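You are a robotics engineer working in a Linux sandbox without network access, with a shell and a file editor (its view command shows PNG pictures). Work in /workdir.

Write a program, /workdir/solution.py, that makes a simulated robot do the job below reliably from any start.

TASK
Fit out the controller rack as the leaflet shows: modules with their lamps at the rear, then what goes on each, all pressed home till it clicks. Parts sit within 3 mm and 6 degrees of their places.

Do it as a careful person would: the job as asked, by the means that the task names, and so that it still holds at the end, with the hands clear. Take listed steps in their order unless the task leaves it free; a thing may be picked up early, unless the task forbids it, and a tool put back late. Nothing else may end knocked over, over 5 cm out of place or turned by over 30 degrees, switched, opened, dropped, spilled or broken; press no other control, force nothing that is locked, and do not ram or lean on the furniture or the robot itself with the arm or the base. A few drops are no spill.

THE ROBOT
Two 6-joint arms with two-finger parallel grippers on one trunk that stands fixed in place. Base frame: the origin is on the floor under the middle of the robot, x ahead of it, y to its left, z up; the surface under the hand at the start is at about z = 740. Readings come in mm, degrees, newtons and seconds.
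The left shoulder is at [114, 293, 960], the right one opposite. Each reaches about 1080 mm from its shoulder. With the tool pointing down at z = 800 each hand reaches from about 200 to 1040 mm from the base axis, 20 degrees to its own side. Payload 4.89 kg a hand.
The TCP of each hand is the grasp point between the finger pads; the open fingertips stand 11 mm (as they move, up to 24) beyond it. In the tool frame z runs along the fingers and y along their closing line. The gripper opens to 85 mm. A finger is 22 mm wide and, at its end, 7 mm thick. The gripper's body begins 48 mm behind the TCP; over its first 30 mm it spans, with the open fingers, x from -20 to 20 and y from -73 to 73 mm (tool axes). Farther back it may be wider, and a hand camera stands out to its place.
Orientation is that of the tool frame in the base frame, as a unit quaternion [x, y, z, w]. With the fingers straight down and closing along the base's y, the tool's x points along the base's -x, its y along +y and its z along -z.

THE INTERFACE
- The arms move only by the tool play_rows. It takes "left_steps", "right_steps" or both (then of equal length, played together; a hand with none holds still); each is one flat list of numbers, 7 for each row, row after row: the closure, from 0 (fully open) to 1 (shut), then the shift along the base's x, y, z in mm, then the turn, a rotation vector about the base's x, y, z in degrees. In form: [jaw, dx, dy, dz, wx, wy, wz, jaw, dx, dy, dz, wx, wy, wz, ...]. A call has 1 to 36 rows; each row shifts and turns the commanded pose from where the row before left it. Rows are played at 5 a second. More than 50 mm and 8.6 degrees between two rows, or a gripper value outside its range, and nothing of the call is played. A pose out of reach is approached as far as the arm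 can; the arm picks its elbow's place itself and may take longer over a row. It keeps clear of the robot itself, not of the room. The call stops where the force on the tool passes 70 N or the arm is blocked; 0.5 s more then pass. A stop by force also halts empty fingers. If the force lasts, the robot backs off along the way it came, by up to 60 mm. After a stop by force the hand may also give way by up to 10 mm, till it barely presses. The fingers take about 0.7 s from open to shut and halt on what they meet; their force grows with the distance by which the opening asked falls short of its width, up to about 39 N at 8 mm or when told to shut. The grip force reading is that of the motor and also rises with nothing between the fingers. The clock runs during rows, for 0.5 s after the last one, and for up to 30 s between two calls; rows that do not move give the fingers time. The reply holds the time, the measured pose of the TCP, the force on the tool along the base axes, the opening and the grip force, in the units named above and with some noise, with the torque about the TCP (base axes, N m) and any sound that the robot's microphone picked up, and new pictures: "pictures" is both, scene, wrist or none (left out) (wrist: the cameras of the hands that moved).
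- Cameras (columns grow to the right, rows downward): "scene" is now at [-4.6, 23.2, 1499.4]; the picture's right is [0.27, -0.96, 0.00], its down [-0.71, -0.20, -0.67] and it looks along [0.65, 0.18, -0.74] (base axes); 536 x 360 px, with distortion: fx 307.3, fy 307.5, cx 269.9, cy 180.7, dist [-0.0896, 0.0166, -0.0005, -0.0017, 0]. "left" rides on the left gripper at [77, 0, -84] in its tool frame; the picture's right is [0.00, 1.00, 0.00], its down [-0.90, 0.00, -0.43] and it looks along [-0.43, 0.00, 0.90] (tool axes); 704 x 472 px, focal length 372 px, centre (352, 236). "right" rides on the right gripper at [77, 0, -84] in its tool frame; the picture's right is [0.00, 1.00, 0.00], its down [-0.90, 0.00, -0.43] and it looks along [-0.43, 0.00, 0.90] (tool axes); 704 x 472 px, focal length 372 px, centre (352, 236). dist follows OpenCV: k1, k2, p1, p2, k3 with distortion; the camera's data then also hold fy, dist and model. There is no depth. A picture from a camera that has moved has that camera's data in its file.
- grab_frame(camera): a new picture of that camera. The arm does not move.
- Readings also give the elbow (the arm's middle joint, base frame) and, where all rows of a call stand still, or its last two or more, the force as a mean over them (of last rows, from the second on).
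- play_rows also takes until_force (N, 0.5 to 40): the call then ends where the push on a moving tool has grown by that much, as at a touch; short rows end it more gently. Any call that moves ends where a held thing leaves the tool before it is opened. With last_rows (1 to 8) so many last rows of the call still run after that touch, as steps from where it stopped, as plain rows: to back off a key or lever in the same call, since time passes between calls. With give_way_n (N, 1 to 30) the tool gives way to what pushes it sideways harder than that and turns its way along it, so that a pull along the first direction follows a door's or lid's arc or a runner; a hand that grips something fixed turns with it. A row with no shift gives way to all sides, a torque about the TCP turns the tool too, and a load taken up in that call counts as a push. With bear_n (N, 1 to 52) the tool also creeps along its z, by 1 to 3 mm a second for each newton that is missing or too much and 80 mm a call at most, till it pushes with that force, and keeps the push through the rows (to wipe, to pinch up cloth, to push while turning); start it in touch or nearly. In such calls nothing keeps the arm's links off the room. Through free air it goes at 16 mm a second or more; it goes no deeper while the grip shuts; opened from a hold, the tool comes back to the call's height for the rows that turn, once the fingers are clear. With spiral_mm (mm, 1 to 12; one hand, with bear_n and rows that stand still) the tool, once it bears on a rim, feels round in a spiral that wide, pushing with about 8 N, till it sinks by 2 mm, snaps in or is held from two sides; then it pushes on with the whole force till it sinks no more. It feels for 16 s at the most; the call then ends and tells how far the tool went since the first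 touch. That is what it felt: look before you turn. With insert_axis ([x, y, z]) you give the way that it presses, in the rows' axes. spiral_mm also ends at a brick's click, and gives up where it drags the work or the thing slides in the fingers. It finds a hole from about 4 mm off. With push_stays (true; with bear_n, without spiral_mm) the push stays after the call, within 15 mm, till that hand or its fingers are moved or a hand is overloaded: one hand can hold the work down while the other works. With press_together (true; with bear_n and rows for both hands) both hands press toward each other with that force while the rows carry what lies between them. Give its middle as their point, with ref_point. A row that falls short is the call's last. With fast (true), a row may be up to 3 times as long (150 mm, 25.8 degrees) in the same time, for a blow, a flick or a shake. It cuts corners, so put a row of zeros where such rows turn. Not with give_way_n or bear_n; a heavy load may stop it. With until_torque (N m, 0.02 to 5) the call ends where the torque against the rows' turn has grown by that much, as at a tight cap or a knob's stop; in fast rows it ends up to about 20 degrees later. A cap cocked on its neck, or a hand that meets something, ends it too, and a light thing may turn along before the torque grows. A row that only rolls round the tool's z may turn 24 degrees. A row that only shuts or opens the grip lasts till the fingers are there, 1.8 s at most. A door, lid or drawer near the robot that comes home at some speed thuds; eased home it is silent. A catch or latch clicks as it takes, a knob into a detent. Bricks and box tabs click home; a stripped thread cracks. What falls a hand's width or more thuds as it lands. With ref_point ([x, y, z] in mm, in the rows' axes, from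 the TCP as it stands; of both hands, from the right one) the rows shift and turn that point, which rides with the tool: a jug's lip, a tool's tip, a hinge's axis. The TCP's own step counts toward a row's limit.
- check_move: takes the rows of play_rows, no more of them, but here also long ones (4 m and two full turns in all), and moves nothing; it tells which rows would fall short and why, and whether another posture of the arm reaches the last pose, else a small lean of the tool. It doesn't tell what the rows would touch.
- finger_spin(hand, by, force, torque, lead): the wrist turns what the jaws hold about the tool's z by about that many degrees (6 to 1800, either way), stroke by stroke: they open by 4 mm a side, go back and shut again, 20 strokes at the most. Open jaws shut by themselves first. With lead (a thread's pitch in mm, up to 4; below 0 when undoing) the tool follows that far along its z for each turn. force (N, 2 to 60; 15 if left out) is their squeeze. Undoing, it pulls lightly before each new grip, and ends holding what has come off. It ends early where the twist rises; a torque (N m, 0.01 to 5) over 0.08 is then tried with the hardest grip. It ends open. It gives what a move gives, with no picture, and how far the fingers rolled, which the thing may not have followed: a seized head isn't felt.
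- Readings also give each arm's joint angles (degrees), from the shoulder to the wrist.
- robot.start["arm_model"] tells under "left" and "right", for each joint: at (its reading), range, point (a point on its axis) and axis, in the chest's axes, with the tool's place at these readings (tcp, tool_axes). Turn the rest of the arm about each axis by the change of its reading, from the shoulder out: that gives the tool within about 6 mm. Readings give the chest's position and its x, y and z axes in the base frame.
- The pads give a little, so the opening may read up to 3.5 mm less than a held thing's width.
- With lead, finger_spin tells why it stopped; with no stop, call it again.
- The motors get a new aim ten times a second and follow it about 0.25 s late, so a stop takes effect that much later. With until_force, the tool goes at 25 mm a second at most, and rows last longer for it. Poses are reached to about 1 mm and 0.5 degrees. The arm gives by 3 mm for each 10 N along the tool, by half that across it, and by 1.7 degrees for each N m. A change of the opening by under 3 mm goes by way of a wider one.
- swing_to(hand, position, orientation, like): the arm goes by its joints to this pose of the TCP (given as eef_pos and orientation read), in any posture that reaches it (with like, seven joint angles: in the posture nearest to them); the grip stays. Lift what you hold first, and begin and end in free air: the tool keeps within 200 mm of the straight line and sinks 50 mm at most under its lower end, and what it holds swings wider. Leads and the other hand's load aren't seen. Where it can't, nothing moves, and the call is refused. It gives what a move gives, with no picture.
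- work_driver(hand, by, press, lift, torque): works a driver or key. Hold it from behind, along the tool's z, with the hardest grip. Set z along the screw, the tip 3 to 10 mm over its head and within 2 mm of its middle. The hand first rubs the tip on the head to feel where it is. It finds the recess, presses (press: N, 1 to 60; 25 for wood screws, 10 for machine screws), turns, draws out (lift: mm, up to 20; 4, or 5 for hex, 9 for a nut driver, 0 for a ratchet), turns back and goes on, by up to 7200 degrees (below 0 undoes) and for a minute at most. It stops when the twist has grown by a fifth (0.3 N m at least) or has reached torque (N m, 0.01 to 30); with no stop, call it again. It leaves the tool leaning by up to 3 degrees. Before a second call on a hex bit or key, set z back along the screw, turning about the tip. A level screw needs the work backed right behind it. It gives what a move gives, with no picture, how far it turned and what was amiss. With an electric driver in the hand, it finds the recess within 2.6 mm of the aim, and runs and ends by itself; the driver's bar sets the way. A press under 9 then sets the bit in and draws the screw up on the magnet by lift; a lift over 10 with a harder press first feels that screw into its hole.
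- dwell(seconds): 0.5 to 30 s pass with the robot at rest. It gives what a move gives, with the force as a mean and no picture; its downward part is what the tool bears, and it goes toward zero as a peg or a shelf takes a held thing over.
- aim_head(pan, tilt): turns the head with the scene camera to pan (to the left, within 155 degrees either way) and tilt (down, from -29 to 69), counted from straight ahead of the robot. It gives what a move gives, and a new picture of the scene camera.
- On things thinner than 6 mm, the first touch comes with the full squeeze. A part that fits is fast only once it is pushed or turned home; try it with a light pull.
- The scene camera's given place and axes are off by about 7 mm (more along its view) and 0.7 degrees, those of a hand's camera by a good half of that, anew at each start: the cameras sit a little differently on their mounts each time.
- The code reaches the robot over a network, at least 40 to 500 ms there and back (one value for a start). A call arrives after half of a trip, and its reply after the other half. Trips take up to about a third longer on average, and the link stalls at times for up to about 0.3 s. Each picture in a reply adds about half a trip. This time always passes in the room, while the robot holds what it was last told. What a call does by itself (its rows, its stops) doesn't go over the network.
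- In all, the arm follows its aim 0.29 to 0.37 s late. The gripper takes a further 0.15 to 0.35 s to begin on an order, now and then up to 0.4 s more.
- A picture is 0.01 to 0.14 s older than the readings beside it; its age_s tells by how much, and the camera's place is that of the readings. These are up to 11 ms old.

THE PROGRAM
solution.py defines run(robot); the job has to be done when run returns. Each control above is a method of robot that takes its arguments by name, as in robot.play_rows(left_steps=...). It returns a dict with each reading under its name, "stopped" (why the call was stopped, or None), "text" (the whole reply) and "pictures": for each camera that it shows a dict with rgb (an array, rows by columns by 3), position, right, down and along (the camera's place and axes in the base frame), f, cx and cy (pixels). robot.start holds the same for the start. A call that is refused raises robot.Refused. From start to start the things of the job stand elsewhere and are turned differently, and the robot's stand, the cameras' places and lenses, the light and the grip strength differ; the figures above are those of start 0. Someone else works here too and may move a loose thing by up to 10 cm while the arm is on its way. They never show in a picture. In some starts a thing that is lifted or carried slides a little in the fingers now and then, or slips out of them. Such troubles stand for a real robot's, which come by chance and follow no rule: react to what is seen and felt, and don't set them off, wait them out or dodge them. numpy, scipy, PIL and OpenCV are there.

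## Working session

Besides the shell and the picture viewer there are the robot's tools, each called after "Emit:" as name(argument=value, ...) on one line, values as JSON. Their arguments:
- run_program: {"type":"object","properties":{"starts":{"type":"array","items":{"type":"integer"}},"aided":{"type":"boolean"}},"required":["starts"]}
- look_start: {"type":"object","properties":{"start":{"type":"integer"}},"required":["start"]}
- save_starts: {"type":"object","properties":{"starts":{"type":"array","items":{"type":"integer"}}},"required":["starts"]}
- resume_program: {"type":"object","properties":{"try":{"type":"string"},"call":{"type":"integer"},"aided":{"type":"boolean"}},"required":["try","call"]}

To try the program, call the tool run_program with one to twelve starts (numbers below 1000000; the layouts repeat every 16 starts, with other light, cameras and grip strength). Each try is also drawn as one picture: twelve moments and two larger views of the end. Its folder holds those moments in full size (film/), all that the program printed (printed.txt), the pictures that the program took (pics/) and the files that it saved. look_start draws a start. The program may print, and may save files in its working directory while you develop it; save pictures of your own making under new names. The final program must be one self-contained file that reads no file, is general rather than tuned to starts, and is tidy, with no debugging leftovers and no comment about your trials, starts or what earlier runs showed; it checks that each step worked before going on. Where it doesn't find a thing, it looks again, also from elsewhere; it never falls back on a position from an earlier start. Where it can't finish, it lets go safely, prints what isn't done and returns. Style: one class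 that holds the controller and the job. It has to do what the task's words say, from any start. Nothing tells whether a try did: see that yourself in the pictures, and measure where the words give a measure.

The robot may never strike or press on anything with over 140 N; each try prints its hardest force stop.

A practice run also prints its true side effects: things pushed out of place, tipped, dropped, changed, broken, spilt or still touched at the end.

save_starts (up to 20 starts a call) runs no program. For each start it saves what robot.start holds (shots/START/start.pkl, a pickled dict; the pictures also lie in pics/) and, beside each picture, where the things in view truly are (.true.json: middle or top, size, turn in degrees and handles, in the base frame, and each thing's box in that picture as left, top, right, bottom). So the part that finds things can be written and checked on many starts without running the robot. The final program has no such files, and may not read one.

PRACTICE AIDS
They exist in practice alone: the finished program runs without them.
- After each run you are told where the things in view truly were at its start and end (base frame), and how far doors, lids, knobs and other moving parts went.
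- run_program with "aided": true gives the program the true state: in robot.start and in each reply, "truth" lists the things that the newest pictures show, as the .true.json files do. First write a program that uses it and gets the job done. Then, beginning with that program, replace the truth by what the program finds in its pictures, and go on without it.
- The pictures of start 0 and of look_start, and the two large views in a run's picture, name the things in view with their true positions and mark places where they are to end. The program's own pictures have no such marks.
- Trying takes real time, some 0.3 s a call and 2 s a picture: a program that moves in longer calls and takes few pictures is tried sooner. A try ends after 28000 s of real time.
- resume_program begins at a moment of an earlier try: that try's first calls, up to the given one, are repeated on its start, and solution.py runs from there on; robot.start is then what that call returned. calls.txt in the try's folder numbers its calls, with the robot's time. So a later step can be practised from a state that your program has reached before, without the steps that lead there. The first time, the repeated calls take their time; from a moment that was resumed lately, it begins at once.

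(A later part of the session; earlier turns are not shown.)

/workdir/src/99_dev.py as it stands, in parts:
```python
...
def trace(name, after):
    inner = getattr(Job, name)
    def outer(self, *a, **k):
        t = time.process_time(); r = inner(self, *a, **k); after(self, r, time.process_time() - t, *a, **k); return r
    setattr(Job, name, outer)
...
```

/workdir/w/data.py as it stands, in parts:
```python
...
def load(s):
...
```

```bash
cd /workdir && cut -c1-230 runs/009_start2/trace.txt | head -230
```

```text
  43.7 c16 p8 calib right True 5 [695.2, -135.3, 738.7] -90.23 [-3.2, 4.2, -1.0, 0.1, -0.1, 0.4, -1.4]
  72.9 c29 p14 calib left True 6 [695.3, -135.7, 740.1] -90.00 [1.5, -1.5, 0.4, -0.0, 0.2, -0.4, 1.4]
  95.8 c45 p22   fit power module [867.0, 359.0, 773.0] yaw 146 tilt 0 | err [1.0, 0.2, -1.0] dyaw -0.3 true tilt 0 q 0.93 ev 1.73
  95.8 c45 p22   fit input module [774.0, 195.0, 782.0] yaw -106 tilt 1 | err [-0.4, -0.3, -0.1] dyaw -0.6 true tilt 0 q 0.84 ev 1.90
  95.8 c45 p22   fit output module [661.0, 447.0, 750.0] yaw -90 tilt 89 | err [1.0, -0.3, -0.8] dyaw 173.7 true tilt 90 q 0.95 ev 0.00
  95.8 c45 p22   fit counter module [918.0, 271.0, 773.0] yaw 107 tilt 2 | err [2.0, -0.4, -0.9] dyaw -0.2 true tilt 0 q 0.94 ev 1.71
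  95.8 c45 p22   fit terminal block [623.0, 186.0, 759.0] yaw -95 tilt 1 | err [0.5, -0.5, -0.4] dyaw -0.3 true tilt 0 q 0.98 ev 0.70
  95.8 c45 p22   fit terminal block [577.0, 161.0, 751.0] yaw -156 tilt 0 | err [0.4, -0.7, -0.3] dyaw 0.4 true tilt 0 q 0.98 ev 0.44
  95.8 c45 p22   fit terminal block [522.0, 287.0, 751.0] yaw -40 tilt 2 | err [0.6, -0.3, -0.4] dyaw -0.1 true tilt 0 q 0.96 ev 0.19
  95.8 c45 p22   fit terminal block [556.0, -8.0, 751.0] yaw -100 tilt 1 | err [0.5, -0.8, -0.4] dyaw 0.2 true tilt 0 q 0.97 ev 0.78
  95.8 c45 p22   fit power connector [657.0, 513.0, 751.0] yaw -127 tilt 2 | err [1.0, -0.0, -0.5] dyaw 0.3 true tilt 0 q 0.97 ev 0.46
  95.8 c45 p22   fit processor module [733.0, 111.0, 794.0] yaw -92 tilt 23 | err [0.1, -9.9, 12.0] dyaw -2.4 true tilt 0 q 0.36 ev 1.33
  95.8 c45 p22   fit analogue module [733.0, 53.0, 785.0] yaw -90 tilt 1 | err [0.1, -1.5, 2.8] dyaw -0.5 true tilt 0 q 0.73 ev 1.44
  95.8 c45 p22   fit memory cartridge [782.0, 58.0, 751.0] yaw 91 tilt 2 | err [-0.2, -0.5, 0.1] dyaw 0.5 true tilt 0 q 0.92 ev 0.00
 149.9 c61 p30   fit processor module [733.0, 120.0, 781.0] yaw -90 tilt 0 | err [0.3, -0.7, -0.9] dyaw -0.0 true tilt 0 q 0.80 ev 1.88
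 149.9 c61 p30 surveyed t 62 []
 169.5 c65 p32   fit power module [867.0, 359.0, 774.0] yaw 145 tilt 0 | err [0.9, 0.0, 0.0] dyaw -0.5 true tilt 0 q 0.86 ev 1.87
 169.5 c65 p32 plan t 0.3 power module left HOME cost 3.2 w 44 open 60 rel 54 askew 0 tilt 0/0 at [0.0, 0.0, -6.0] target [695.0, -49.0, 795.0]
 181.9 c70 p33   pick True w 43.9
 188.9 c73 p34   grip True [0.5, -0.0, 0.0, -0.0, 0.5, -0.1] power module [696.0, -50.0, 871.0] yaw -90 tilt 0 | err [0.6, -0.3, -0.8] dyaw -0.0 true tilt 1
 198.5 c77 p34   lower True [0.57, -0.18, -0.7, 0.35, 0.1, -0.02]
 202.4 c78 p34    ! {'until_force': 24}  ['heard: snap'] [695.6, -48.2, 808.5] [-2.0, 4.0, 19.1] 43.9
 202.4 c78 p34   press True {'feel': False} above -2.3
 209.1 c82 p34 transfer power module SEATED
 217.2 c87 p36   fit processor module [733.0, 120.0, 782.0] yaw -90 tilt 1 | err [0.0, -1.0, 0.1] dyaw -0.3 true tilt 0 q 0.84 ev 1.46
 217.2 c87 p36 plan t 0.6 processor module left HOME cost 3.2 w 56 open 72 rel 66 askew 0 tilt 1/0 at [0.0, 0.0, -6.0] target [695.0, -104.0, 795.0]
 232.5 c92 p37   pick True w 56.0
 237.2 c95 p38   grip True [-0.8, -0.2, -2.4, -2.6, 4.7, -1.0] processor module [695.0, -102.0, 874.0] yaw -89 tilt 6 | err [0.3, 1.1, 1.0] dyaw 1.1 true tilt 1
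 245.8 c97 p38    ! {'until_force': 6} stopped in row 3 (left hand): the force on the tool changed by as much [] [693.2, -105.7, 814.8] [-1.2, -0.4, -0.8] 56.0
 245.8 c97 p38   lower False [-1.06, -0.67, -1.92, -0.19, -0.1, 0.04]
 247.2 c99 p39   grip True [-0.0, -0.2, -0.6, -2.2, 0.3, -0.8] processor module [696.0, -106.0, 825.0] yaw -90 tilt 4 | err [0.6, -0.0, -0.9] dyaw 0.9 true tilt 5
 256.1 c103 p39   lower True [-0.04, 0.63, 0.84, -0.24, 0.03, -0.02]
 265.4 c104 p39    ! {'bear_n': 26, 'spiral_mm': 4, 'insert_axis': [0, 0, -1]} stopped in row 6 (left hand): it sank and bears again, or is held from ['heard: snap'] [694.1, -102.0, 800.0] [1.0, 0.0, 0.3] 56.0
 265.4 c104 p39   press True {'feel': True} above -7.9
 271.4 c108 p39 transfer processor module SEATED
 280.9 c113 p41   fit input module [774.0, 195.0, 782.0] yaw -105 tilt 1 | err [0.1, -0.3, 0.2] dyaw -0.3 true tilt 0 q 0.87 ev 1.42
 280.9 c113 p41 plan t 0.5 input module left HOME cost 3.4 w 56 open 72 rel 66 askew 0 tilt 1/0 at [0.0, 0.0, 2.0] target [695.0, -147.0, 795.0]
 294.6 c118 p42   pick True w 56.4
 299.9 c121 p43   grip True [0.8, 0.4, -1.5, -0.3, -0.2, -0.0] input module [695.0, -151.0, 871.0] yaw -90 tilt 0 | err [-0.2, -0.5, 0.0] dyaw -0.4 true tilt 1
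 308.0 c125 p43   lower True [-0.58, -0.31, 0.03, 0.08, 0.4, 0.15]
 311.9 c126 p43    ! {'until_force': 24}  ['heard: snap'] [694.8, -147.4, 811.5] [0.0, -1.8, 14.8] 56.3
 311.9 c126 p43   press True {'feel': False} above -3.0
 317.5 c129 p43 transfer input module SEATED
 326.2 c134 p45   fit output module [661.0, 447.0, 751.0] yaw 87 tilt 90 | err [0.8, -0.3, -0.4] dyaw -9.0 true tilt 90 q 0.83 ev 0.00
 333.1 c136 p46   fit output module [661.0, 446.0, 751.0] yaw 88 tilt 90 | err [0.5, -0.7, 0.0] dyaw -7.8 true tilt 90 q 0.86 ev 0.00
 342.9 c138 p47   fit output module [660.0, 446.0, 751.0] yaw -81 tilt 90 | err [0.5, -0.8, 0.0] dyaw -177.2 true tilt 90 q 0.86 ev 0.00
 347.5 c140 p48   fit output module [661.0, 446.0, 751.0] yaw -83 tilt 90 | err [0.5, -0.8, 0.0] dyaw -178.6 true tilt 90 q 0.87 ev 0.00
 355.2 c142 p49   fit output module [661.0, 446.0, 751.0] yaw -82 tilt 90 | err [0.5, -0.8, 0.0] dyaw -177.7 true tilt 90 q 0.86 ev 0.00
 355.2 c142 p49 plan t 1.4 output module left bench cost 4.5 w 56 open 72 rel 66 askew 105 tilt 15/15 at [-3.0, 0.0, 1.0] target [517.0, -104.0, 751.0]
 372.2 c147 p50   pick True w 55.9
 378.3 c150 p51   grip True [-1.2, 0.0, 0.7, 0.1, 0.1, -0.0] output module [521.0, -100.0, 771.0] yaw 81 tilt 91 | err [1.0, -0.3, -0.8] dyaw 0.0 true tilt 91
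 384.6 c154 p51   lower True [-0.42, 0.14, -0.26, 0.1, -0.16, -0.36]
 386.1 c155 p51    ! {'until_force': 3} stopped in row 4 (left hand): the force on the tool changed by as much [] [513.5, -108.3, 766.5] [-1.3, -0.2, -0.3] 55.9
 392.3 c159 p51 transfer output module not seated
 399.9 c164 p53   fit output module [518.0, -102.0, 751.0] yaw 56 tilt 90 | err [-0.1, -0.8, 0.0] dyaw -36.4 true tilt 90 q 0.83 ev 0.00
 406.0 c166 p54   fit output module [518.0, -102.0, 751.0] yaw 102 tilt 90 | err [-0.1, -0.8, -0.1] dyaw 10.0 true tilt 90 q 0.80 ev 1.86
 406.0 c166 p54 plan t 1.3 output module left bench cost 7.6 w 56 open 72 rel 66 askew 45 tilt 45/45 at [0.0, 0.0, 0.0] target [517.0, -104.0, 771.0]
 418.0 c171 p55   pick True w 56.3
 425.1 c174 p56   grip True [1.9, 0.0, -3.1, -1.3, -0.6, -0.5] output module [519.0, -105.0, 797.0] yaw -1 tilt 1 | err [1.0, -0.6, 1.3] dyaw -0.6 true tilt 1
 431.6 c178 p56   lower True [-0.67, -0.65, 0.01, 0.22, 0.14, -0.03]
 432.9 c179 p56    ! {'until_force': 3} stopped in row 3 (left hand): the force on the tool changed by as much [] [530.2, -103.4, 783.7] [0.8, -0.3, 0.7] 56.3
 438.9 c183 p56 transfer output module not seated
 448.6 c188 p58   fit output module [516.0, -104.0, 774.0] yaw 1 tilt 1 | err [0.2, -1.5, 0.4] dyaw 0.6 true tilt 0 q 0.87 ev 1.83
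 448.6 c188 p58 plan t 0.5 output module left HOME cost 3.5 w 56 open 72 rel 66 askew 0 tilt 1/0 at [0.0, 0.0, 2.0] target [695.0, -176.0, 795.0]
 463.0 c193 p59   pick True w 56.0
 474.7 c197 p60   grip True [1.0, 0.4, -0.6, 0.1, 0.5, 0.0] output module [696.0, -178.0, 871.0] yaw -90 tilt 1 | err [0.1, 0.2, 0.0] dyaw 0.1 true tilt 1
 482.9 c201 p60   lower True [0.71, 0.21, 0.05, 0.25, 0.01, -0.35]
 486.8 c202 p60    ! {'until_force': 24}  ['heard: snap'] [695.3, -176.8, 813.6] [-7.0, 0.1, 17.5] 56.0
 486.8 c202 p60   press True {'feel': False} above -2.0
 491.9 c205 p60 transfer output module SEATED
 501.4 c210 p62   fit analogue module [733.0, 53.0, 782.0] yaw -90 tilt 1 | err [-0.1, -0.6, 0.0] dyaw 0.4 true tilt 0 q 0.86 ev 1.07
 501.4 c210 p62 plan t 0.5 analogue module left HOME cost 3.5 w 56 open 72 rel 66 askew 0 tilt 1/0 at [0.0, 0.0, 2.0] target [695.0, -205.0, 795.0]
 515.7 c215 p63   pick True w 56.0
 520.6 c218 p64   grip True [-0.2, 0.3, -0.2, 0.6, 0.4, 0.1] analogue module [695.0, -203.0, 869.0] yaw -90 tilt 1 | err [-0.3, -0.3, -0.2] dyaw -0.1 true tilt 0
 528.6 c222 p64   lower True [0.48, 0.25, 0.12, -0.04, -0.08, -0.08]
 532.5 c223 p64    ! {'until_force': 24}  ['heard: snap'] [695.1, -206.2, 813.5] [-3.6, 1.0, 15.0] 56.0
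 532.5 c223 p64   press True {'feel': False} above -2.5
 538.0 c226 p64 transfer analogue module SEATED
 547.6 c231 p66   fit counter module [917.0, 271.0, 775.0] yaw 107 tilt 1 | err [0.8, -0.2, 0.6] dyaw -0.3 true tilt 0 q 0.98 ev 1.89
 547.6 c231 p66 plan t 1.2 counter module left bench cost 3.3 w 56 open 72 rel 66 askew 0 tilt 1/0 at [0.0, 0.0, -6.0] target [517.0, -104.0, 771.0]
 560.3 c236 p67   pick True w 56.1
 567.0 c239 p68   grip True [0.1, 0.1, -0.9, -0.1, -0.0, 0.0] counter module [516.0, -106.0, 798.0] yaw 0 tilt 0 | err [-0.2, -1.1, 0.2] dyaw 0.1 true tilt 0
 572.1 c242 p68   lower True [0.06, 0.03, -0.31, 0.1, 0.33, -0.04]
 573.6 c243 p68    ! {'until_force': 3} stopped in row 4 (left hand): the force on the tool changed by as much [] [518.3, -103.1, 784.2] [1.4, -0.4, 0.2] 56.1
 579.4 c247 p68 transfer counter module not seated
 592.4 c252 p70   fit counter module [519.0, -104.0, 774.0] yaw 0 tilt 1 | err [-0.0, -0.8, 0.1] dyaw 0.5 true tilt 0 q 0.87 ev 1.81
 592.4 c252 p70 plan t 0.6 counter module right HOME cost 4.2 w 56 open 72 rel 66 askew 0 tilt 1/0 at [0.0, 0.0, 2.0] target [695.0, -233.0, 794.0]
 612.1 c258 p71   pick True w 56.5
 618.1 c261 p72   grip True [0.1, 0.5, -0.5, 0.0, 0.3, -0.1] counter module [695.0, -234.0, 869.0] yaw -90 tilt 1 | err [0.1, -0.2, -0.8] dyaw -0.8 true tilt 1
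 626.1 c265 p72   lower True [-0.24, 0.07, -0.19, -0.27, 0.09, -0.12]
 630.0 c266 p72    ! {'until_force': 24}  ['heard: snap'] [695.0, -232.2, 809.6] [-1.6, 0.2, 16.6] 56.1
 630.0 c266 p72   press True {'feel': False} above -5.5
 635.6 c269 p72 transfer counter module SEATED
 647.2 c274 p74   fit terminal block [622.0, 185.0, 759.0] yaw 85 tilt 1 | err [0.1, -0.6, -0.1] dyaw -0.0 true tilt 0 q 0.96 ev 2.06
 647.2 c274 p74 plan t 2.2 terminal block left HOME cost 3.4 w 12 open 28 rel 22 askew 0 tilt 1/0 at [0.0, 0.0, -0.0] target [691.0, -147.0, 837.0]
 660.1 c279 p75   pick True w 12.2
 668.0 c282 p76   grip True [-0.3, 0.1, 1.3, -0.0, 9.5, 0.0] terminal block [689.0, -148.0, 866.0] yaw -90 tilt 10 | err [-0.0, -1.0, -2.0] dyaw -0.2 true tilt 1
 673.3 c285 p76   lower True [-0.08, 0.28, -0.31, 0.06, 0.2, -0.18]
 677.1 c286 p76    ! {'until_force': 24}  ['heard: snap'] [695.1, -147.0, 857.3] [-5.9, 1.6, 15.9] 12.2
 677.1 c286 p76   press True {'feel': False} above -4.3
 682.4 c289 p76 transfer terminal block SEATED
 695.4 c294 p78   fit terminal block [577.0, 161.0, 751.0] yaw -155 tilt 1 | err [0.3, -0.7, 0.1] dyaw 0.7 true tilt 0 q 0.96 ev 1.67
 695.4 c294 p78 plan t 2.0 terminal block left HOME cost 4.6 w 34 open 50 rel 44 askew 0 tilt 1/0 at [0.0, 0.0, 1.0] target [691.0, -176.0, 837.0]
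 709.3 c299 p79   pick True w 34.1
 714.8 c302 p80   grip True [3.4, -0.0, -5.9, -0.0, -0.0, -0.0] terminal block [692.0, -179.0, 873.0] yaw -90 tilt 0 | err [0.0, -4.6, 6.0] dyaw -0.2 true tilt 2
 718.9 c304 p80    ! {'until_force': 6} stopped in row 2 (left hand): the force on the tool changed by as much [] [690.6, -171.4, 868.4] [0.4, -0.1, 1.7] 34.1
 718.9 c304 p80   lower False [-0.21, 1.03, 4.67, -0.05, -0.49, 0.38]
 720.2 c306 p81   grip True [4.4, -0.0, -7.5, -0.0, -0.5, 0.0] terminal block [692.0, -176.0, 865.0] yaw -90 tilt 0 | err [-0.3, -5.8, 8.2] dyaw 0.3 true tilt 2
 723.8 c308 p81    ! {'until_force': 6} stopped in row 2 (left hand): the force on the tool changed by as much [] [691.0, -171.3, 868.0] [0.8, 0.1, 1.0] 34.1
 723.8 c308 p81   lower False [-0.37, -0.11, 6.12, 0.16, 0.12, -0.14]
 725.1 c310 p82   grip True [3.9, 0.0, -6.5, 0.0, -0.1, -0.0] terminal block [690.0, -176.0, 862.0] yaw -90 tilt 0 | err [-0.0, -4.7, 6.7] dyaw -0.1 true tilt 2
 728.9 c312 p82    ! {'until_force': 6} stopped in row 2 (left hand): the force on the tool changed by as much [] [692.3, -171.8, 868.1] [-0.6, 0.0, 0.4] 34.1
 728.9 c312 p82   lower False [1.29, 0.18, 4.96, 0.29, 0.22, -0.12]
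 730.2 c314 p83   grip True [7.2, -0.0, -11.7, 0.0, -2.0, -0.1] terminal block [692.0, -180.0, 869.0] yaw -90 tilt 2 | err [0.7, -8.7, 11.8] dyaw -0.1 true tilt 1
 733.7 c316 p83    ! {'until_force': 6} stopped in row 1 (left hand): the force on the tool changed by as much [] [691.7, -167.7, 867.8] [0.8, 0.1, 1.4] 34.1
 733.7 c316 p83   lower False [0.61, 0.07, 10.47, 0.06, -0.1, -0.09]
 740.6 c320 p83    ! {'until_force': 3} stopped in row 3 (left hand): the force on the tool changed by as much [] [518.7, -96.4, 775.7] [0.7, 0.7, 1.2] 34.1
 745.1 c323 p83 LOST terminal block [518.0, -94.0, 857.0]
 745.1 c323 p83 transfer terminal block not seated
 757.1 c330 p86   fit terminal block [519.0, -98.0, 751.0] yaw -90 tilt 0 | err [-0.1, -0.8, 0.4] dyaw -0.4 true tilt 0 q 0.93 ev 0.62
 757.1 c330 p86 surveyed t 2 []
 768.0 c334 p88   fit terminal block [519.0, -98.0, 751.0] yaw -90 tilt 1 | err [-0.2, -0.9, 0.1] dyaw 0.1 true tilt 0 q 0.96 ev 1.67
 768.0 c334 p88 plan t 2.7 terminal block left HOME cost 4.2 w 34 open 50 rel 44 askew 0 tilt 1/0 at [0.0, 0.0, -2.0] target [691.0, -176.0, 837.0]
 782.6 c339 p89   pick True w 33.8
 787.4 c342 p90   grip True [5.6, -0.0, -7.3, -0.0, -0.3, -0.0] terminal block [691.0, -182.0, 876.0] yaw -90 tilt 0 | err [0.4, -6.2, 7.6] dyaw 0.2 true tilt 2
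 791.4 c344 p90    ! {'until_force': 6} stopped in row 2 (left hand): the force on the tool changed by as much [] [690.1, -169.5, 865.4] [1.0, -0.4, 0.9] 33.8
 791.4 c344 p90   lower False [-1.07, 0.16, 6.32, 0.04, -0.27, 0.23]
 792.8 c346 p91   grip True [9.7, -0.0, -13.4, -0.0, -2.3, -0.0] terminal block [690.0, -180.0, 868.0] yaw -90 tilt 2 | err [0.3, -9.5, 13.4] dyaw 0.2 true tilt 2
 796.4 c348 p91    ! {'until_force': 6} stopped in row 1 (left hand): the force on the tool changed by as much [] [691.1, -165.6, 865.2] [0.0, -0.3, 1.9] 33.8
 796.4 c348 p91   lower False [0.05, 0.1, 12.35, -0.17, 0.03, -0.26]
 797.7 c350 p92   grip True [9.2, -0.0, -12.7, 0.0, -1.7, -0.0] terminal block [691.0, -176.0, 862.0] yaw -90 tilt 1 | err [0.3, -8.6, 13.3] dyaw -0.3 true tilt 4
 801.1 c352 p92    ! {'until_force': 6} stopped in row 2 (left hand): the force on the tool changed by as much [] [691.2, -165.9, 865.2] [-0.1, 0.4, 2.2] 33.8
 801.1 c352 p92   lower False [0.17, 0.44, 11.63, 0.04, -0.09, 0.24]
 802.4 c354 p93   grip True [6.8, -0.0, -9.0, 0.0, -0.8, -0.0] terminal block [692.0, -173.0, 859.0] yaw -90 tilt 0 | err [0.6, -6.3, 10.0] dyaw 0.2 true tilt 3
 805.8 c356 p93    ! {'until_force': 6} stopped in row 2 (left hand): the force on the tool changed by as much [] [691.4, -169.0, 865.2] [0.7, 0.2, 2.0] 33.8
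 805.8 c356 p93   lower False [0.51, -0.28, 7.77, 0.21, 0.06, -0.27]
 812.9 c360 p93    ! {'until_force': 3} stopped in row 3 (left hand): the force on the tool changed by as much [] [517.7, -96.8, 772.6] [-0.3, -0.5, 0.6] 33.8
 817.7 c363 p93 LOST terminal block [518.0, -98.0, 858.0]
 817.7 c363 p93 transfer terminal block not seated
 829.8 c370 p96   fit terminal block [517.0, -98.0, 751.0] yaw -90 tilt 1 | err [-0.1, -1.1, 0.4] dyaw -0.3 true tilt 0 q 0.94 ev 0.64
 829.8 c370 p96 surveyed t 2 []
 840.6 c374 p98   fit terminal block [517.0, -98.0, 751.0] yaw 90 tilt 1 | err [0.1, -0.6, -0.1] dyaw 0.2 true tilt 0 q 0.96 ev 1.70
 840.6 c374 p98 plan t 2.5 terminal block left HOME cost 4.2 w 34 open 50 rel 44 askew 0 tilt 1/0 at [0.0, 0.0, -2.0] target [691.0, -176.0, 837.0]
 856.2 c379 p99   pick True w 33.9
 864.8 c382 p100   grip True [-1.4, 0.0, 3.1, 0.0, 2.5, -0.1] terminal block [691.0, -177.0, 863.0] yaw -90 tilt 3 | err [-0.2, 1.4, -2.9] dyaw 0.2 true tilt 1
 871.1 c386 p100   lower True [-0.19, 0.58, -0.36, 0.09, -0.13, 0.11]
 876.2 c388 p100    ! {'until_force': 16} stopped in row 3 (left hand): the force on the tool changed by as much [] [690.3, -177.9, 855.4] [-2.4, -1.5, 1.3] 33.9
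 876.2 c388 p100   press False {'feel': False} above -5.4
 877.5 c390 p101   grip True [4.4, -0.0, -4.0, 0.1, -6.7, -0.1] terminal block [691.0, -180.0, 870.0] yaw -90 tilt 9 | err [0.2, -5.2, -0.2] dyaw 0.2 true tilt 12
 884.2 c394 p101   lower True [0.24, 0.21, -0.51, 0.0, 0.09, -0.13]
 901.9 c395 p101   press False {'feel': True} above 3.1
 903.2 c397 p102   grip True [-1.5, 0.0, -2.8, 0.1, -7.9, -0.1] terminal block [683.0, -175.0, 857.0] yaw -91 tilt 3 | err [-0.2, 0.8, -2.0] dyaw -0.5 true tilt 4
 911.2 c401 p102   lower True [-0.33, -0.85, 0.52, -0.06, -0.03, 0.01]
 931.0 c403 p102   press False {'feel': True} above 1.3
 932.3 c405 p103   grip True [-0.5, 0.0, -4.0, 0.1, -8.3, -0.1] terminal block [698.0, -178.0, 852.0] yaw -90 tilt 2 | err [0.6, -0.6, -0.3] dyaw -0.4 true tilt 3
 938.2 c409 p103   lower True [-0.29, -0.86, 0.47, 0.54, -0.22, 0.21]
 945.6 c410 p103    ! {'bear_n': 26, 'spiral_mm': 4, 'insert_axis': [0, 0, -1]} stopped in row 6 (left hand): it sank and bears again, or is held from [] [689.8, -174.4, 855.8] [-0.1, -0.3, 2.4] 33.9
 947.9 c411 p103    ! {'until_force': 16} stopped in row 6 (left hand): the force on the tool changed by as much [] [689.8, -174.4, 855.8] [0.2, -0.8, 2.2] 33.9
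 947.9 c411 p103   press False {'feel': True} above 1.9
 955.4 c415 p103    ! {'until_force': 3} stopped in row 5 (left hand): the force on the tool changed by as much [] [516.0, -103.1, 767.9] [-0.2, -0.5, 1.6] 33.9
 960.3 c418 p103 LOST terminal block [516.0, -100.0, 858.0]
 960.3 c418 p103 transfer terminal block not seated
 972.5 c425 p106   fit terminal block [516.0, -105.0, 752.0] yaw 90 tilt 0 | err [-0.0, -0.5, 0.9] dyaw -0.2 true tilt 0 q 0.95 ev 0.63
 972.5 c425 p106 surveyed t 2 []
 983.2 c429 p108   fit terminal block [516.0, -104.0, 751.0] yaw 90 tilt 2 | err [0.3, -0.1, -0.3] dyaw 0.1 true tilt 0 q 0.96 ev 1.67
 983.2 c429 p108 plan t 2.4 terminal block left HOME cost 4.2 w 34 open 50 rel 44 askew 0 tilt 2/0 at [0.0, 0.0, -2.0] target [691.0, -176.0, 837.0]
 998.6 c434 p109   pick True w 34.0
1007.2 c437 p110   grip True [3.4, 0.0, -4.8, -0.1, 0.6, 0.1] terminal block [692.0, -179.0, 873.0] yaw -90 tilt 1 | err [0.2, -3.3, 4.1] dyaw 0.5 true tilt 1
1014.0 c441 p110   lower True [0.28, -0.19, -0.08, -0.3, 0.02, 0.09]
1017.8 c442 p110    ! {'until_force': 24} stopped in row 14 (left hand): the force on the tool changed by as muc ['heard: snap'] [690.4, -173.9, 855.1] [-2.7, -1.3, 1.6] 34.0
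1017.8 c442 p110   press True {'feel': False} above 1.8
1019.1 c443 p110    ! {}  ['heard: pop'] [690.7, -173.2, 855.4] [-3.2, -2.2, 2.9] 34.0
1023.0 c445 p110 transfer terminal block SEATED
1033.9 c450 p112   fit terminal block [521.0, 287.0, 751.0] yaw 140 tilt 0 | err [-0.0, -0.4, 0.4] dyaw -0.4 true tilt 0 q 0.95 ev 1.58
1033.9 c450 p112 plan t 2.0 terminal block left HOME cost 4.2 w 34 open 50 rel 44 askew 0 tilt 0/0 at [0.0, 0.0, -2.0] target [691.0, -205.0, 837.0]
1047.9 c455 p113   pick True w 33.9
1055.2 c458 p114   grip True [-2.4, 0.0, 0.9, 0.0, 2.3, -0.1] terminal block [694.0, -203.0, 866.0] yaw -90 tilt 3 | err [-0.2, 0.6, -1.8] dyaw 0.3 true tilt 1
1060.3 c461 p114   lower True [0.2, -0.17, 0.27, 0.15, -0.15, -0.14]
1064.0 c462 p114    ! {'until_force': 24}  ['heard: snap'] [690.3, -208.8, 855.4] [-2.5, 1.1, 16.7] 33.9
1064.0 c462 p114   press True {'feel': False} above -3.5
1069.2 c465 p114 transfer terminal block SEATED
1077.7 c470 p116   fit terminal block [556.0, -8.0, 751.0] yaw 80 tilt 1 | err [0.4, -0.7, -0.0] dyaw 0.4 true tilt 0 q 0.96 ev 1.79
1077.7 c470 p116 plan t 2.3 terminal block left HOME cost 4.7 w 34 open 50 rel 44 askew 15 tilt 14/15 at [-4.0, 0.0, 0.0] target [691.0, -234.0, 837.0]
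1093.7 c475 p117   pick True w 34.0
1098.9 c478 p118   grip True [-9.2, 0.0, 11.6, -0.0, 8.3, 0.1] terminal block [689.0, -245.0, 858.0] yaw 90 tilt 8 | err [0.6, -12.5, -10.6] dyaw 0.8 true tilt 1
1105.2 c482 p118   lower True [0.7, -0.69, 0.16, -0.02, 0.06, 0.29]
1111.0 c484 p118   press False {'feel': False} above -11.0
1112.4 c486 p119   grip True [-2.3, -0.0, 0.4, -0.0, 2.4, 0.0] terminal block [692.0, -226.0, 859.0] yaw 90 tilt 6 | err [-0.3, -4.7, -9.0] dyaw 0.3 true tilt 9
1118.4 c490 p119   lower True [0.06, -0.17, 0.48, -0.29, 0.27, -0.02]
1138.8 c492 p119   press False {'feel': True} above -2.2
1140.2 c494 p120   grip True [-10.9, -0.0, 2.3, 0.0, 6.7, 0.0] terminal block [690.0, -243.0, 850.0] yaw 89 tilt 4 | err [-0.4, -12.0, -8.3] dyaw 0.3 true tilt 3
1145.2 c496 p120   lower True [-0.13, 0.3, 0.29, 0.1, -0.15, -0.13]
1165.4 c498 p120   press False {'feel': True} above -3.5
1166.7 c500 p121   grip True [-10.2, -0.0, 0.3, 0.1, 7.3, -0.0] terminal block [687.0, -231.0, 852.0] yaw 90 tilt 0 | err [-0.2, -10.8, -7.0] dyaw -0.5 true tilt 8
1171.3 c503 p121   lower True [-0.19, 0.2, -0.32, -0.23, 0.02, -0.0]
1191.7 c505 p121    ! {'until_force': 16} stopped in row 6 (left hand): the force on the tool changed by as much [] [686.1, -218.1, 854.1] [-0.5, 1.2, 2.5] 34.0
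1191.7 c505 p121   press False {'feel': True} above -1.3
1199.4 c509 p121    ! {'until_force': 3} stopped in row 6 (left hand): the force on the tool changed by as much [] [533.6, -32.8, 765.6] [-0.9, -0.1, 0.9] 34.0
1204.4 c512 p121 LOST terminal block [534.0, -16.0, 858.0]
1204.4 c512 p121 transfer terminal block not seated
1219.8 c519 p124   fit terminal block [533.0, -38.0, 752.0] yaw -90 tilt 1 | err [-0.2, -0.3, 0.8] dyaw 0.4 true tilt 0 q 0.94 ev 0.57
1219.8 c519 p124 surveyed t 1 []
1226.6 c523 p126   fit terminal block [533.0, -38.0, 751.0] yaw -90 tilt 1 | err [-0.0, -0.4, 0.2] dyaw -0.2 true tilt 0 q 0.96 ev 1.56
1226.6 c523 p126 plan t 2.2 terminal block left HOME cost 4.7 w 34 open 50 rel 44 askew 15 tilt 14/15 at [-4.0, 0.0, 0.0] target [691.0, -234.0, 837.0]
1241.8 c528 p127   pick True w 33.9
1250.5 c531 p128   grip True [-1.5, -0.0, -0.2, -0.0, 1.8, 0.0] terminal block [691.0, -236.0, 868.0] yaw 90 tilt 2 | err [-0.2, -2.3, -1.1] dyaw 0.1 true tilt 2
1257.0 c535 p128   lower True [-0.2, -1.1, 0.1, -0.16, 0.24, 0.25]
1262.9 c537 p128   press False {'feel': False} above -2.6
1264.2 c539 p129   grip True [-3.0, -0.0, -2.0, -0.0, -13.3, 0.0] terminal block [690.0, -235.0, 846.0] yaw 90 tilt 15 | err [0.1, -3.4, -4.0] dyaw 0.1 true tilt 6
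1269.6 c541 p129   lower True [-0.06, 0.03, 0.49, 0.18, -0.04, -0.08]
1289.8 c543 p129   press False {'feel': True} above -1.4
1291.1 c545 p130   grip True [-2.9, -0.0, -2.2, -0.0, -13.5, 0.1] terminal block [684.0, -238.0, 849.0] yaw 90 tilt 0 | err [-0.2, -1.8, -4.3] dyaw 0.0 true tilt 21
1295.6 c548 p130   lower True [-0.28, 0.13, 0.29, 0.35, -0.01, 0.02]
1303.8 c549 p130    ! {'bear_n': 26, 'spiral_mm': 4, 'insert_axis': [0, 0, -1]} stopped in row 6 (left hand): it sank and bears again, or is held from [] [690.2, -234.3, 855.2] [1.1, 0.3, 1.8] 33.9
1305.9 c550 p130   press False {'feel': True} above -2.0
1307.2 c552 p131   grip True [-3.1, -0.0, -2.8, -0.1, -13.5, 0.2] terminal block [691.0, -234.0, 853.0] yaw 90 tilt 1 | err [0.7, -2.2, -4.6] dyaw -0.0 true tilt 23
1313.2 c556 p131   lower True [-0.04, 0.09, -1.05, -0.34, -0.2, 0.45]
1333.4 c558 p131   press False {'feel': True} above -0.9
1338.7 c561 p131    ! {}  ['heard: pop'] [537.2, -48.3, 783.8] [-0.1, 0.9, -0.3] 34.4
1340.6 c562 p131    ! {'until_force': 3} stopped in row 6 (left hand): the force on the tool changed by as much [] [533.7, -48.1, 765.7] [-0.5, -0.4, 0.1] 34.0
1345.6 c565 p131 LOST terminal block [534.0, -48.0, 858.0]
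1345.6 c565 p131 transfer terminal block not seated
1360.5 c572 p134   fit terminal block [534.0, -43.0, 752.0] yaw -90 tilt 0 | err [-0.1, -0.2, 0.6] dyaw 0.4 true tilt 0 q 0.97 ev 0.64
1360.5 c572 p134 surveyed t 2 []
1368.0 c576 p136   fit terminal block [534.0, -43.0, 751.0] yaw -90 tilt 1 | err [0.4, -0.2, 0.2] dyaw -0.2 true tilt 0 q 0.96 ev 1.56
1368.0 c576 p136 plan t 2.3 terminal block left HOME cost 4.7 w 34 open 50 rel 44 askew 15 tilt 14/15 at [-4.0, 0.0, 0.0] target [691.0, -234.0, 837.0]
1383.2 c581 p137   pick True w 34.2
1391.9 c584 p138   grip True [-0.7, -0.0, 0.5, -0.0, 2.0, 0.0] terminal block [692.0, -236.0, 869.0] yaw 90 tilt 2 | err [0.3, -2.6, -1.1] dyaw 0.3 true tilt 2
1398.5 c588 p138   lower True [0.79, 0.35, -0.17, 0.19, -0.04, 0.01]
1404.3 c590 p138   press False {'feel': False} above -2.8
```

View /workdir/runs/009_start2/film.png

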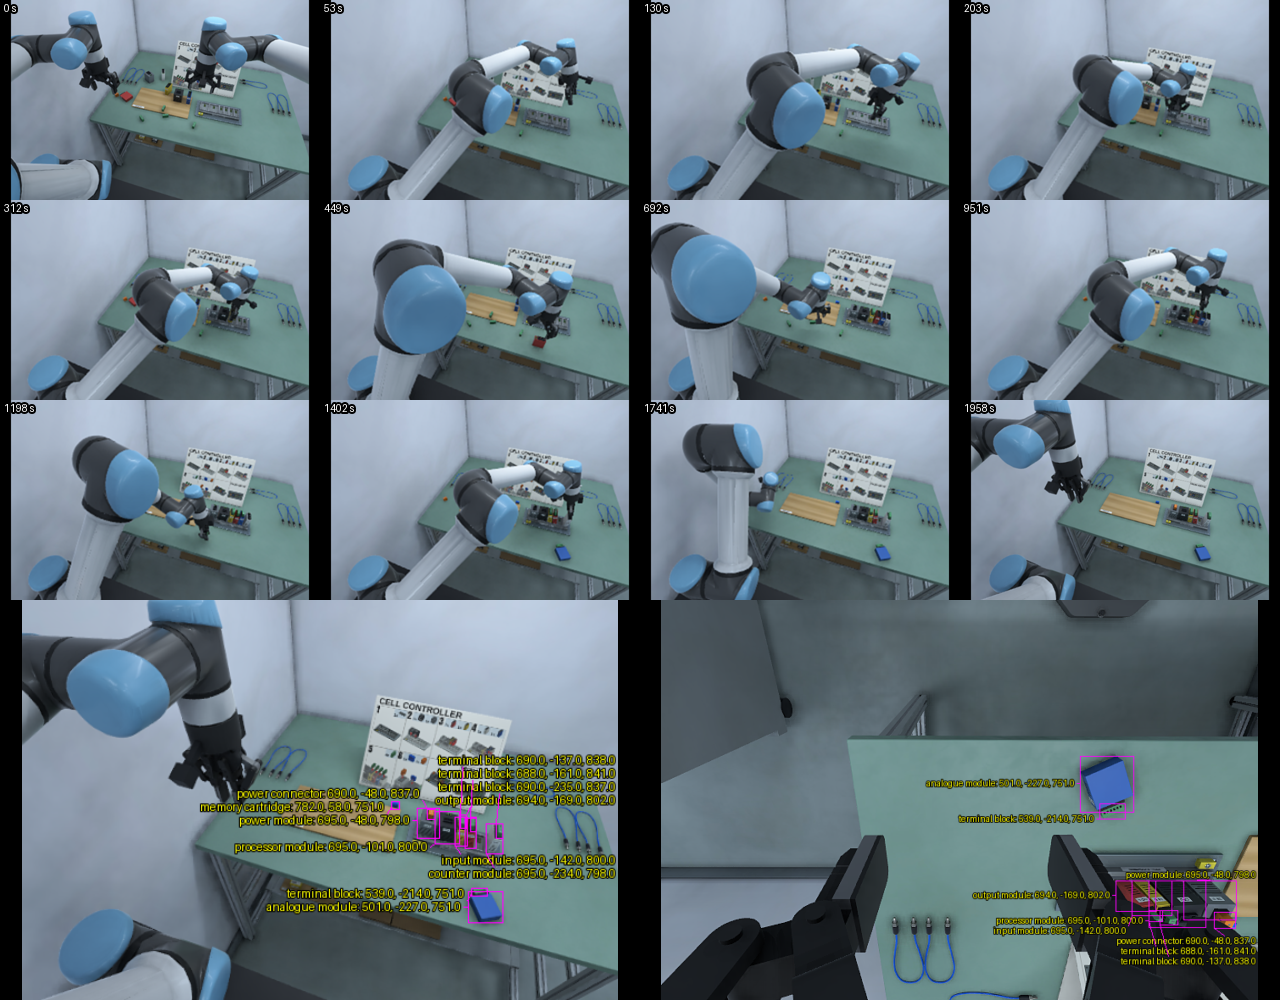

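```bash
cd /workdir && cat > w/grips.py <<'EOF'
import sys,re,pickle,numpy as np
from scipy.spatial.transform import Rotation
for run in sys.argv[1:]:
    L=pickle.load(open(f'runs/{run}/log.pkl','rb'))['log']; first=False
    for line in open(f'runs/{run}/trace.txt'):
        if ' plan t' in line: hand='left' if ' left ' in line else 'right'; pl=line
        if ' pick True' in line: first=True
        m=re.match(r'\s*(\S+) c(\d+) p(\d+)\s+grip (\w+) (\[.*?\]) (.*?) \[.*err (\[.*?\]) dyaw (\S+) true tilt (\S+)',line)
        if m and first:
            first=False
            c=int(m[2]); q=[r for n,k,r in L[:c] if hand+'_orientation' in r][-1][hand+'_orientation']
            R=Rotation.from_quat(q).as_matrix(); d=np.array(eval(m[5])); e=np.array(eval(m[7]))
            print(run[-2:],'p'+m[3],m[6][:9],re.search(r'w \d+',pl)[0],re.search(r'tilt \S+',pl)[0],'est',d[[0,1,2,4]],'true',(d[:3]-R.T@e).round(1),'tilt',m[9])
EOF
python w/grips.py 009_start0 009_start2 009_start3; ls runs/009_start2; ls runs/009_start2/pics | head -8; ls -la --time-style=full-iso runs/009_start*/trace.txt
```

```text
t0 p96 processor w 52 tilt 0/0 est [ 0.4 -0.1  0.   3.3] true [1.5 0.5 2.3] tilt 0
t0 p100 input mod w 56 tilt 0/0 est [-0.1  0.6 -0.4 -0.5] true [-0.3 -0.1 -1.2] tilt 0
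t0 p104 output mo w 56 tilt 0/0 est [ 1.2  0.6 -0.6 -0.4] true [ 1.3 -0.7 -1.2] tilt 0
t0 p108 analogue  w 56 tilt 1/0 est [ 1.1  0.5  2.8 -0.3] true [ 1.7 -0.4  2. ] tilt 0
t0 p112 counter m w 56 tilt 1/0 est [-1.   0.1  5.8  3.9] true [ 1.1 -0.6  6.8] tilt 1
t0 p116 terminal  w 12 tilt 1/0 est [-0.2  0.  -0.2  0.3] true [-0.2  0.7 -1.2] tilt 1
t0 p120 terminal  w 34 tilt 15/15 est [-0.9  0.1  0.6  1. ] true [ 1.1  0.1 -1.4] tilt 0
t0 p130 terminal  w 34 tilt 1/0 est [ 5.2 -0.  -9.2 -2.6] true [ 0.6  0.2 -2. ] tilt 0
t0 p135 terminal  w 34 tilt 0/0 est [  6.8  -0.  -11.   -3. ] true [ 0.6 -0.9 -1.5] tilt 1
t0 p151 terminal  w 34 tilt 1/0 est [-0.8 -0.   1.9 11.2] true [-0.3  0.   1.8] tilt 0
t0 p161 terminal  w 22 tilt 0/0 est [-2.4  0.1  1.6 -1.6] true [ 0.1  0.1 -0.9] tilt 90
t0 p165 terminal  w 34 tilt 61/30 est [-3.4 -0.   4.9  3.9] true [ 0.4  0.6 -1.7] tilt 1
t0 p169 terminal  w 34 tilt 0/0 est [-0.7 -0.   1.3  1.5] true [ 0.7 -0.4 -2. ] tilt 1
t0 p173 memory ca w 10 tilt 1/0 est [ 1.5  0.1 -1.7 -8.6] true [-0.   0.3  0.1] tilt 1
t0 p179 power con w 14 tilt 0/0 est [-1.6  0.   2.2 -0.1] true [-0.6  0.6  0.7] tilt 1
t0 p189 power con w 14 tilt 0/0 est [  3.4  -0.    0.4 -17.6] true [-0.2  0.6 -0.9] tilt 1
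t0 p199 power con w 14 tilt 0/0 est [ 2.8 -0.  -2.5  4.3] true [ 0.3  0.3 -0.6] tilt 1
t0 p209 power con w 14 tilt 1/0 est [-1.8  0.   2.4  0.3] true [-0.5  0.9  0.7] tilt 1
t0 p219 power con w 14 tilt 0/0 est [ 4.3  0.  -4.5  5.3] true [-0.4  0.3 -0.8] tilt 1
t0 p229 power con w 14 tilt 0/0 est [-2.1  0.   5.5  1.8] true [-0.9  0.7  3.3] tilt 2
t0 p239 power con w 14 tilt 0/0 est [-0.1  0.   1.5 -1. ] true [ 0.8 -0.  -0.9] tilt 1
t0 p249 power con w 14 tilt 0/0 est [-0.5  0.   1.4  0.1] true [ 0.6  0.1 -1.2] tilt 1
t0 p259 power con w 14 tilt 1/0 est [-0.9  0.   1.9 -0.2] true [ 0.2 -0.2 -0. ] tilt 1
t0 p269 power con w 14 tilt 1/0 est [-1.3  0.   2.1  1. ] true [-0.2 -0.2 -0.7] tilt 1
t0 p279 power con w 14 tilt 0/0 est [  6.7  -0.   -2.6 -18.1] true [-1.2  0.4 -2.3] tilt 0
t0 p289 power con w 14 tilt 0/0 est [-1.1  0.1  2.1  0.7] true [-0.3  0.4  0.3] tilt 0
t0 p299 power con w 14 tilt 1/0 est [-0.1  0.1  1.9  1.4] true [0.  0.1 0.4] tilt 1
t0 p309 power con w 14 tilt 0/0 est [-0.9  0.1  1.9  0.8] true [-0.3 -0.4 -0. ] tilt 1
t2 p34 power mod w 44 tilt 0/0 est [ 0.5 -0.   0.   0.5] true [ 1.1  0.3 -0.8] tilt 1
t2 p38 processor w 56 tilt 1/0 est [-0.8 -0.2 -2.4  4.7] true [ 0.3  0.1 -1.4] tilt 1
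t2 p43 input mod w 56 tilt 1/0 est [ 0.8  0.4 -1.5 -0.2] true [ 0.3  0.2 -1.5] tilt 1
t2 p51 output mo w 56 tilt 15/15 est [-1.2  0.   0.7  0.1] true [-1.2  1.  -0.1] tilt 91
t2 p56 output mo w 56 tilt 45/45 est [ 1.9  0.  -3.1 -0.6] true [ 1.7  0.6 -1.5] tilt 1
t2 p60 output mo w 56 tilt 1/0 est [ 1.   0.4 -0.6  0.5] true [ 1.2  0.5 -0.6] tilt 1
t2 p64 analogue  w 56 tilt 1/0 est [-0.2  0.3 -0.2  0.4] true [-0.5 -0.  -0.4] tilt 0
t2 p68 counter m w 56 tilt 1/0 est [ 0.1  0.1 -0.9 -0. ] true [ 0.3 -1.  -0.7] tilt 0
t2 p72 counter m w 56 tilt 1/0 est [ 0.1  0.5 -0.5  0.3] true [-0.1  0.6 -1.3] tilt 1
t2 p76 terminal  w 12 tilt 1/0 est [-0.3  0.1  1.3  9.5] true [-0.3 -0.9 -0.7] tilt 1
t2 p80 terminal  w 34 tilt 1/0 est [ 3.4 -0.  -5.9 -0. ] true [-1.2 -0.   0.1] tilt 2
t2 p90 terminal  w 34 tilt 1/0 est [ 5.6 -0.  -7.3 -0.3] true [-0.6  0.4  0.3] tilt 2
t2 p100 terminal  w 34 tilt 1/0 est [-1.4  0.   3.1  2.5] true [ 0.  -0.2  0.2] tilt 1
t2 p110 terminal  w 34 tilt 2/0 est [ 3.4  0.  -4.8  0.6] true [ 0.1  0.2 -0.7] tilt 1
t2 p114 terminal  w 34 tilt 0/0 est [-2.4  0.   0.9  2.3] true [-1.8 -0.2 -0.9] tilt 1
t2 p118 terminal  w 34 tilt 14/15 est [-9.2  0.  11.6  8.3] true [ 0.1 -0.6 -1.9] tilt 1
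t2 p128 terminal  w 34 tilt 14/15 est [-1.5 -0.  -0.2  1.8] true [ 0.4  0.2 -1.9] tilt 2
t2 p138 terminal  w 34 tilt 14/15 est [-0.7 -0.   0.5  2. ] true [ 1.5 -0.3 -1.2] tilt 2
t2 p148 terminal  w 34 tilt 13/15 est [-8.9  0.  11.3  7.9] true [ 0.3  0.2 -2.2] tilt 0
t2 p158 terminal  w 34 tilt 14/15 est [-0.1 -0.   2.6  2.7] true [0.4 0.7 0.4] tilt 1
t2 p164 power con w 24 tilt 32/30 est [-10.1  -0.   10.2  15.5] true [-0.4 -0.3  1.4] tilt 2
t2 p174 power con w 24 tilt 60/30 est [-1.4 -0.   0.9 -2.4] true [ 0.4 -0.1 -0.4] tilt 1
t2 p178 power con w 14 tilt 1/0 est [-1.  -0.   1.7  3.6] true [-0.8  0.7  1.8] tilt 2
t3 p26 power mod w 44 tilt 0/0 est [ 0.6  0.1 -0.1 -0.6] true [ 0.2 -0.5 -1. ] tilt 0
t3 p30 processor w 56 tilt 0/0 est [-3.  -0.1 -2.3  6.8] true [ 0.2 -0.3 -1.3] tilt 1
t3 p105 input mod w 56 tilt 1/0 est [ 0.7  0.1  2.2 -0.7] true [1.  0.1 2.5] tilt 0
t3 p109 output mo w 56 tilt 1/0 est [-1.2  0.5  0.5 -0.2] true [-0.5 -0.5  0.2] tilt 0
t3 p113 analogue  w 56 tilt 1/0 est [ 0.5 -0.1 -2.  -0.2] true [-0.4  0.6 -1.3] tilt 0
t3 p117 counter m w 56 tilt 0/0 est [ 1.4  0.5 -1.9 -0.5] true [ 2.1 -0.4 -1. ] tilt 1
t3 p121 terminal  w 22 tilt 0/0 est [-1.1  0.   0.9 -1.2] true [ 0.4 -0.5 -0.2] tilt 90
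t3 p125 terminal  w 34 tilt 30/60 est [-2.6  0.   0.8  0.2] true [-2.4 -0.1 -1.1] tilt 0
t3 p135 terminal  w 12 tilt 1/0 est [ 1.8  0.  -1.9  6.2] true [ 0.4 -0.4  0.7] tilt 1
t3 p140 terminal  w 34 tilt 18/0 est [-0.5  0.   2.2  2.8] true [ 1.9 -0.6  0.3] tilt 2
t3 p144 terminal  w 34 tilt 1/0 est [ 5.6  0.  -7.2  7.8] true [ 2.3 -0.1 -0. ] tilt 1
t3 p154 terminal  w 34 tilt 0/0 est [0.8 0.  0.9 2.2] true [ 1.8 -0.1 -0.5] tilt 91
t3 p162 terminal  w 34 tilt 1/0 est [ -0.5   0.    0.4 -12.1] true [ 0.6  0.1 -1.5] tilt 1
t3 p172 terminal  w 34 tilt 1/0 est [-0.4 -0.   0.1  1.1] true [ 0.4 -0.6 -0.5] tilt 0
t3 p176 terminal  w 34 tilt 1/0 est [-0.3 -0.  -0.4  1.6] true [ 0.7 -0.5 -0.3] tilt 0
t3 p180 memory ca w 10 tilt 0/0 est [-1.3  0.   0.7  0.3] true [ 0.2 -0.3  1. ] tilt 0
t3 p190 memory ca w 10 tilt 1/0 est [-0.3  0.1  2.6  1.2] true [ 0.9 -0.2  2.1] tilt 1
t3 p200 memory ca w 10 tilt 0/0 est [-2.   0.   2.8  6.6] true [ 1.  -0.3  0.1] tilt 1
t3 p222 power con w 14 tilt 1/0 est [-1.2  0.3  2.  -0. ] true [-0.6 -0.5  1. ] tilt 1
calls.txt
film
film.png
log.pkl
pics
printed.txt
solution.py
trace.txt
000_left.json
000_left.png
000_right.json
000_right.png
000_scene.json
000_scene.png
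004_right.json
004_right.png
-rw-r--r-- 1 agent agent 60357 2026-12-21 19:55:21.957749926 +0000 runs/009_start0/trace.txt
-rw-r--r-- 1 agent agent 32645 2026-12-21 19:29:14.194487560 +0000 runs/009_start2/trace.txt
-rw-r--r-- 1 agent agent 34530 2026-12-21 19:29:30.182887829 +0000 runs/009_start3/trace.txt
```

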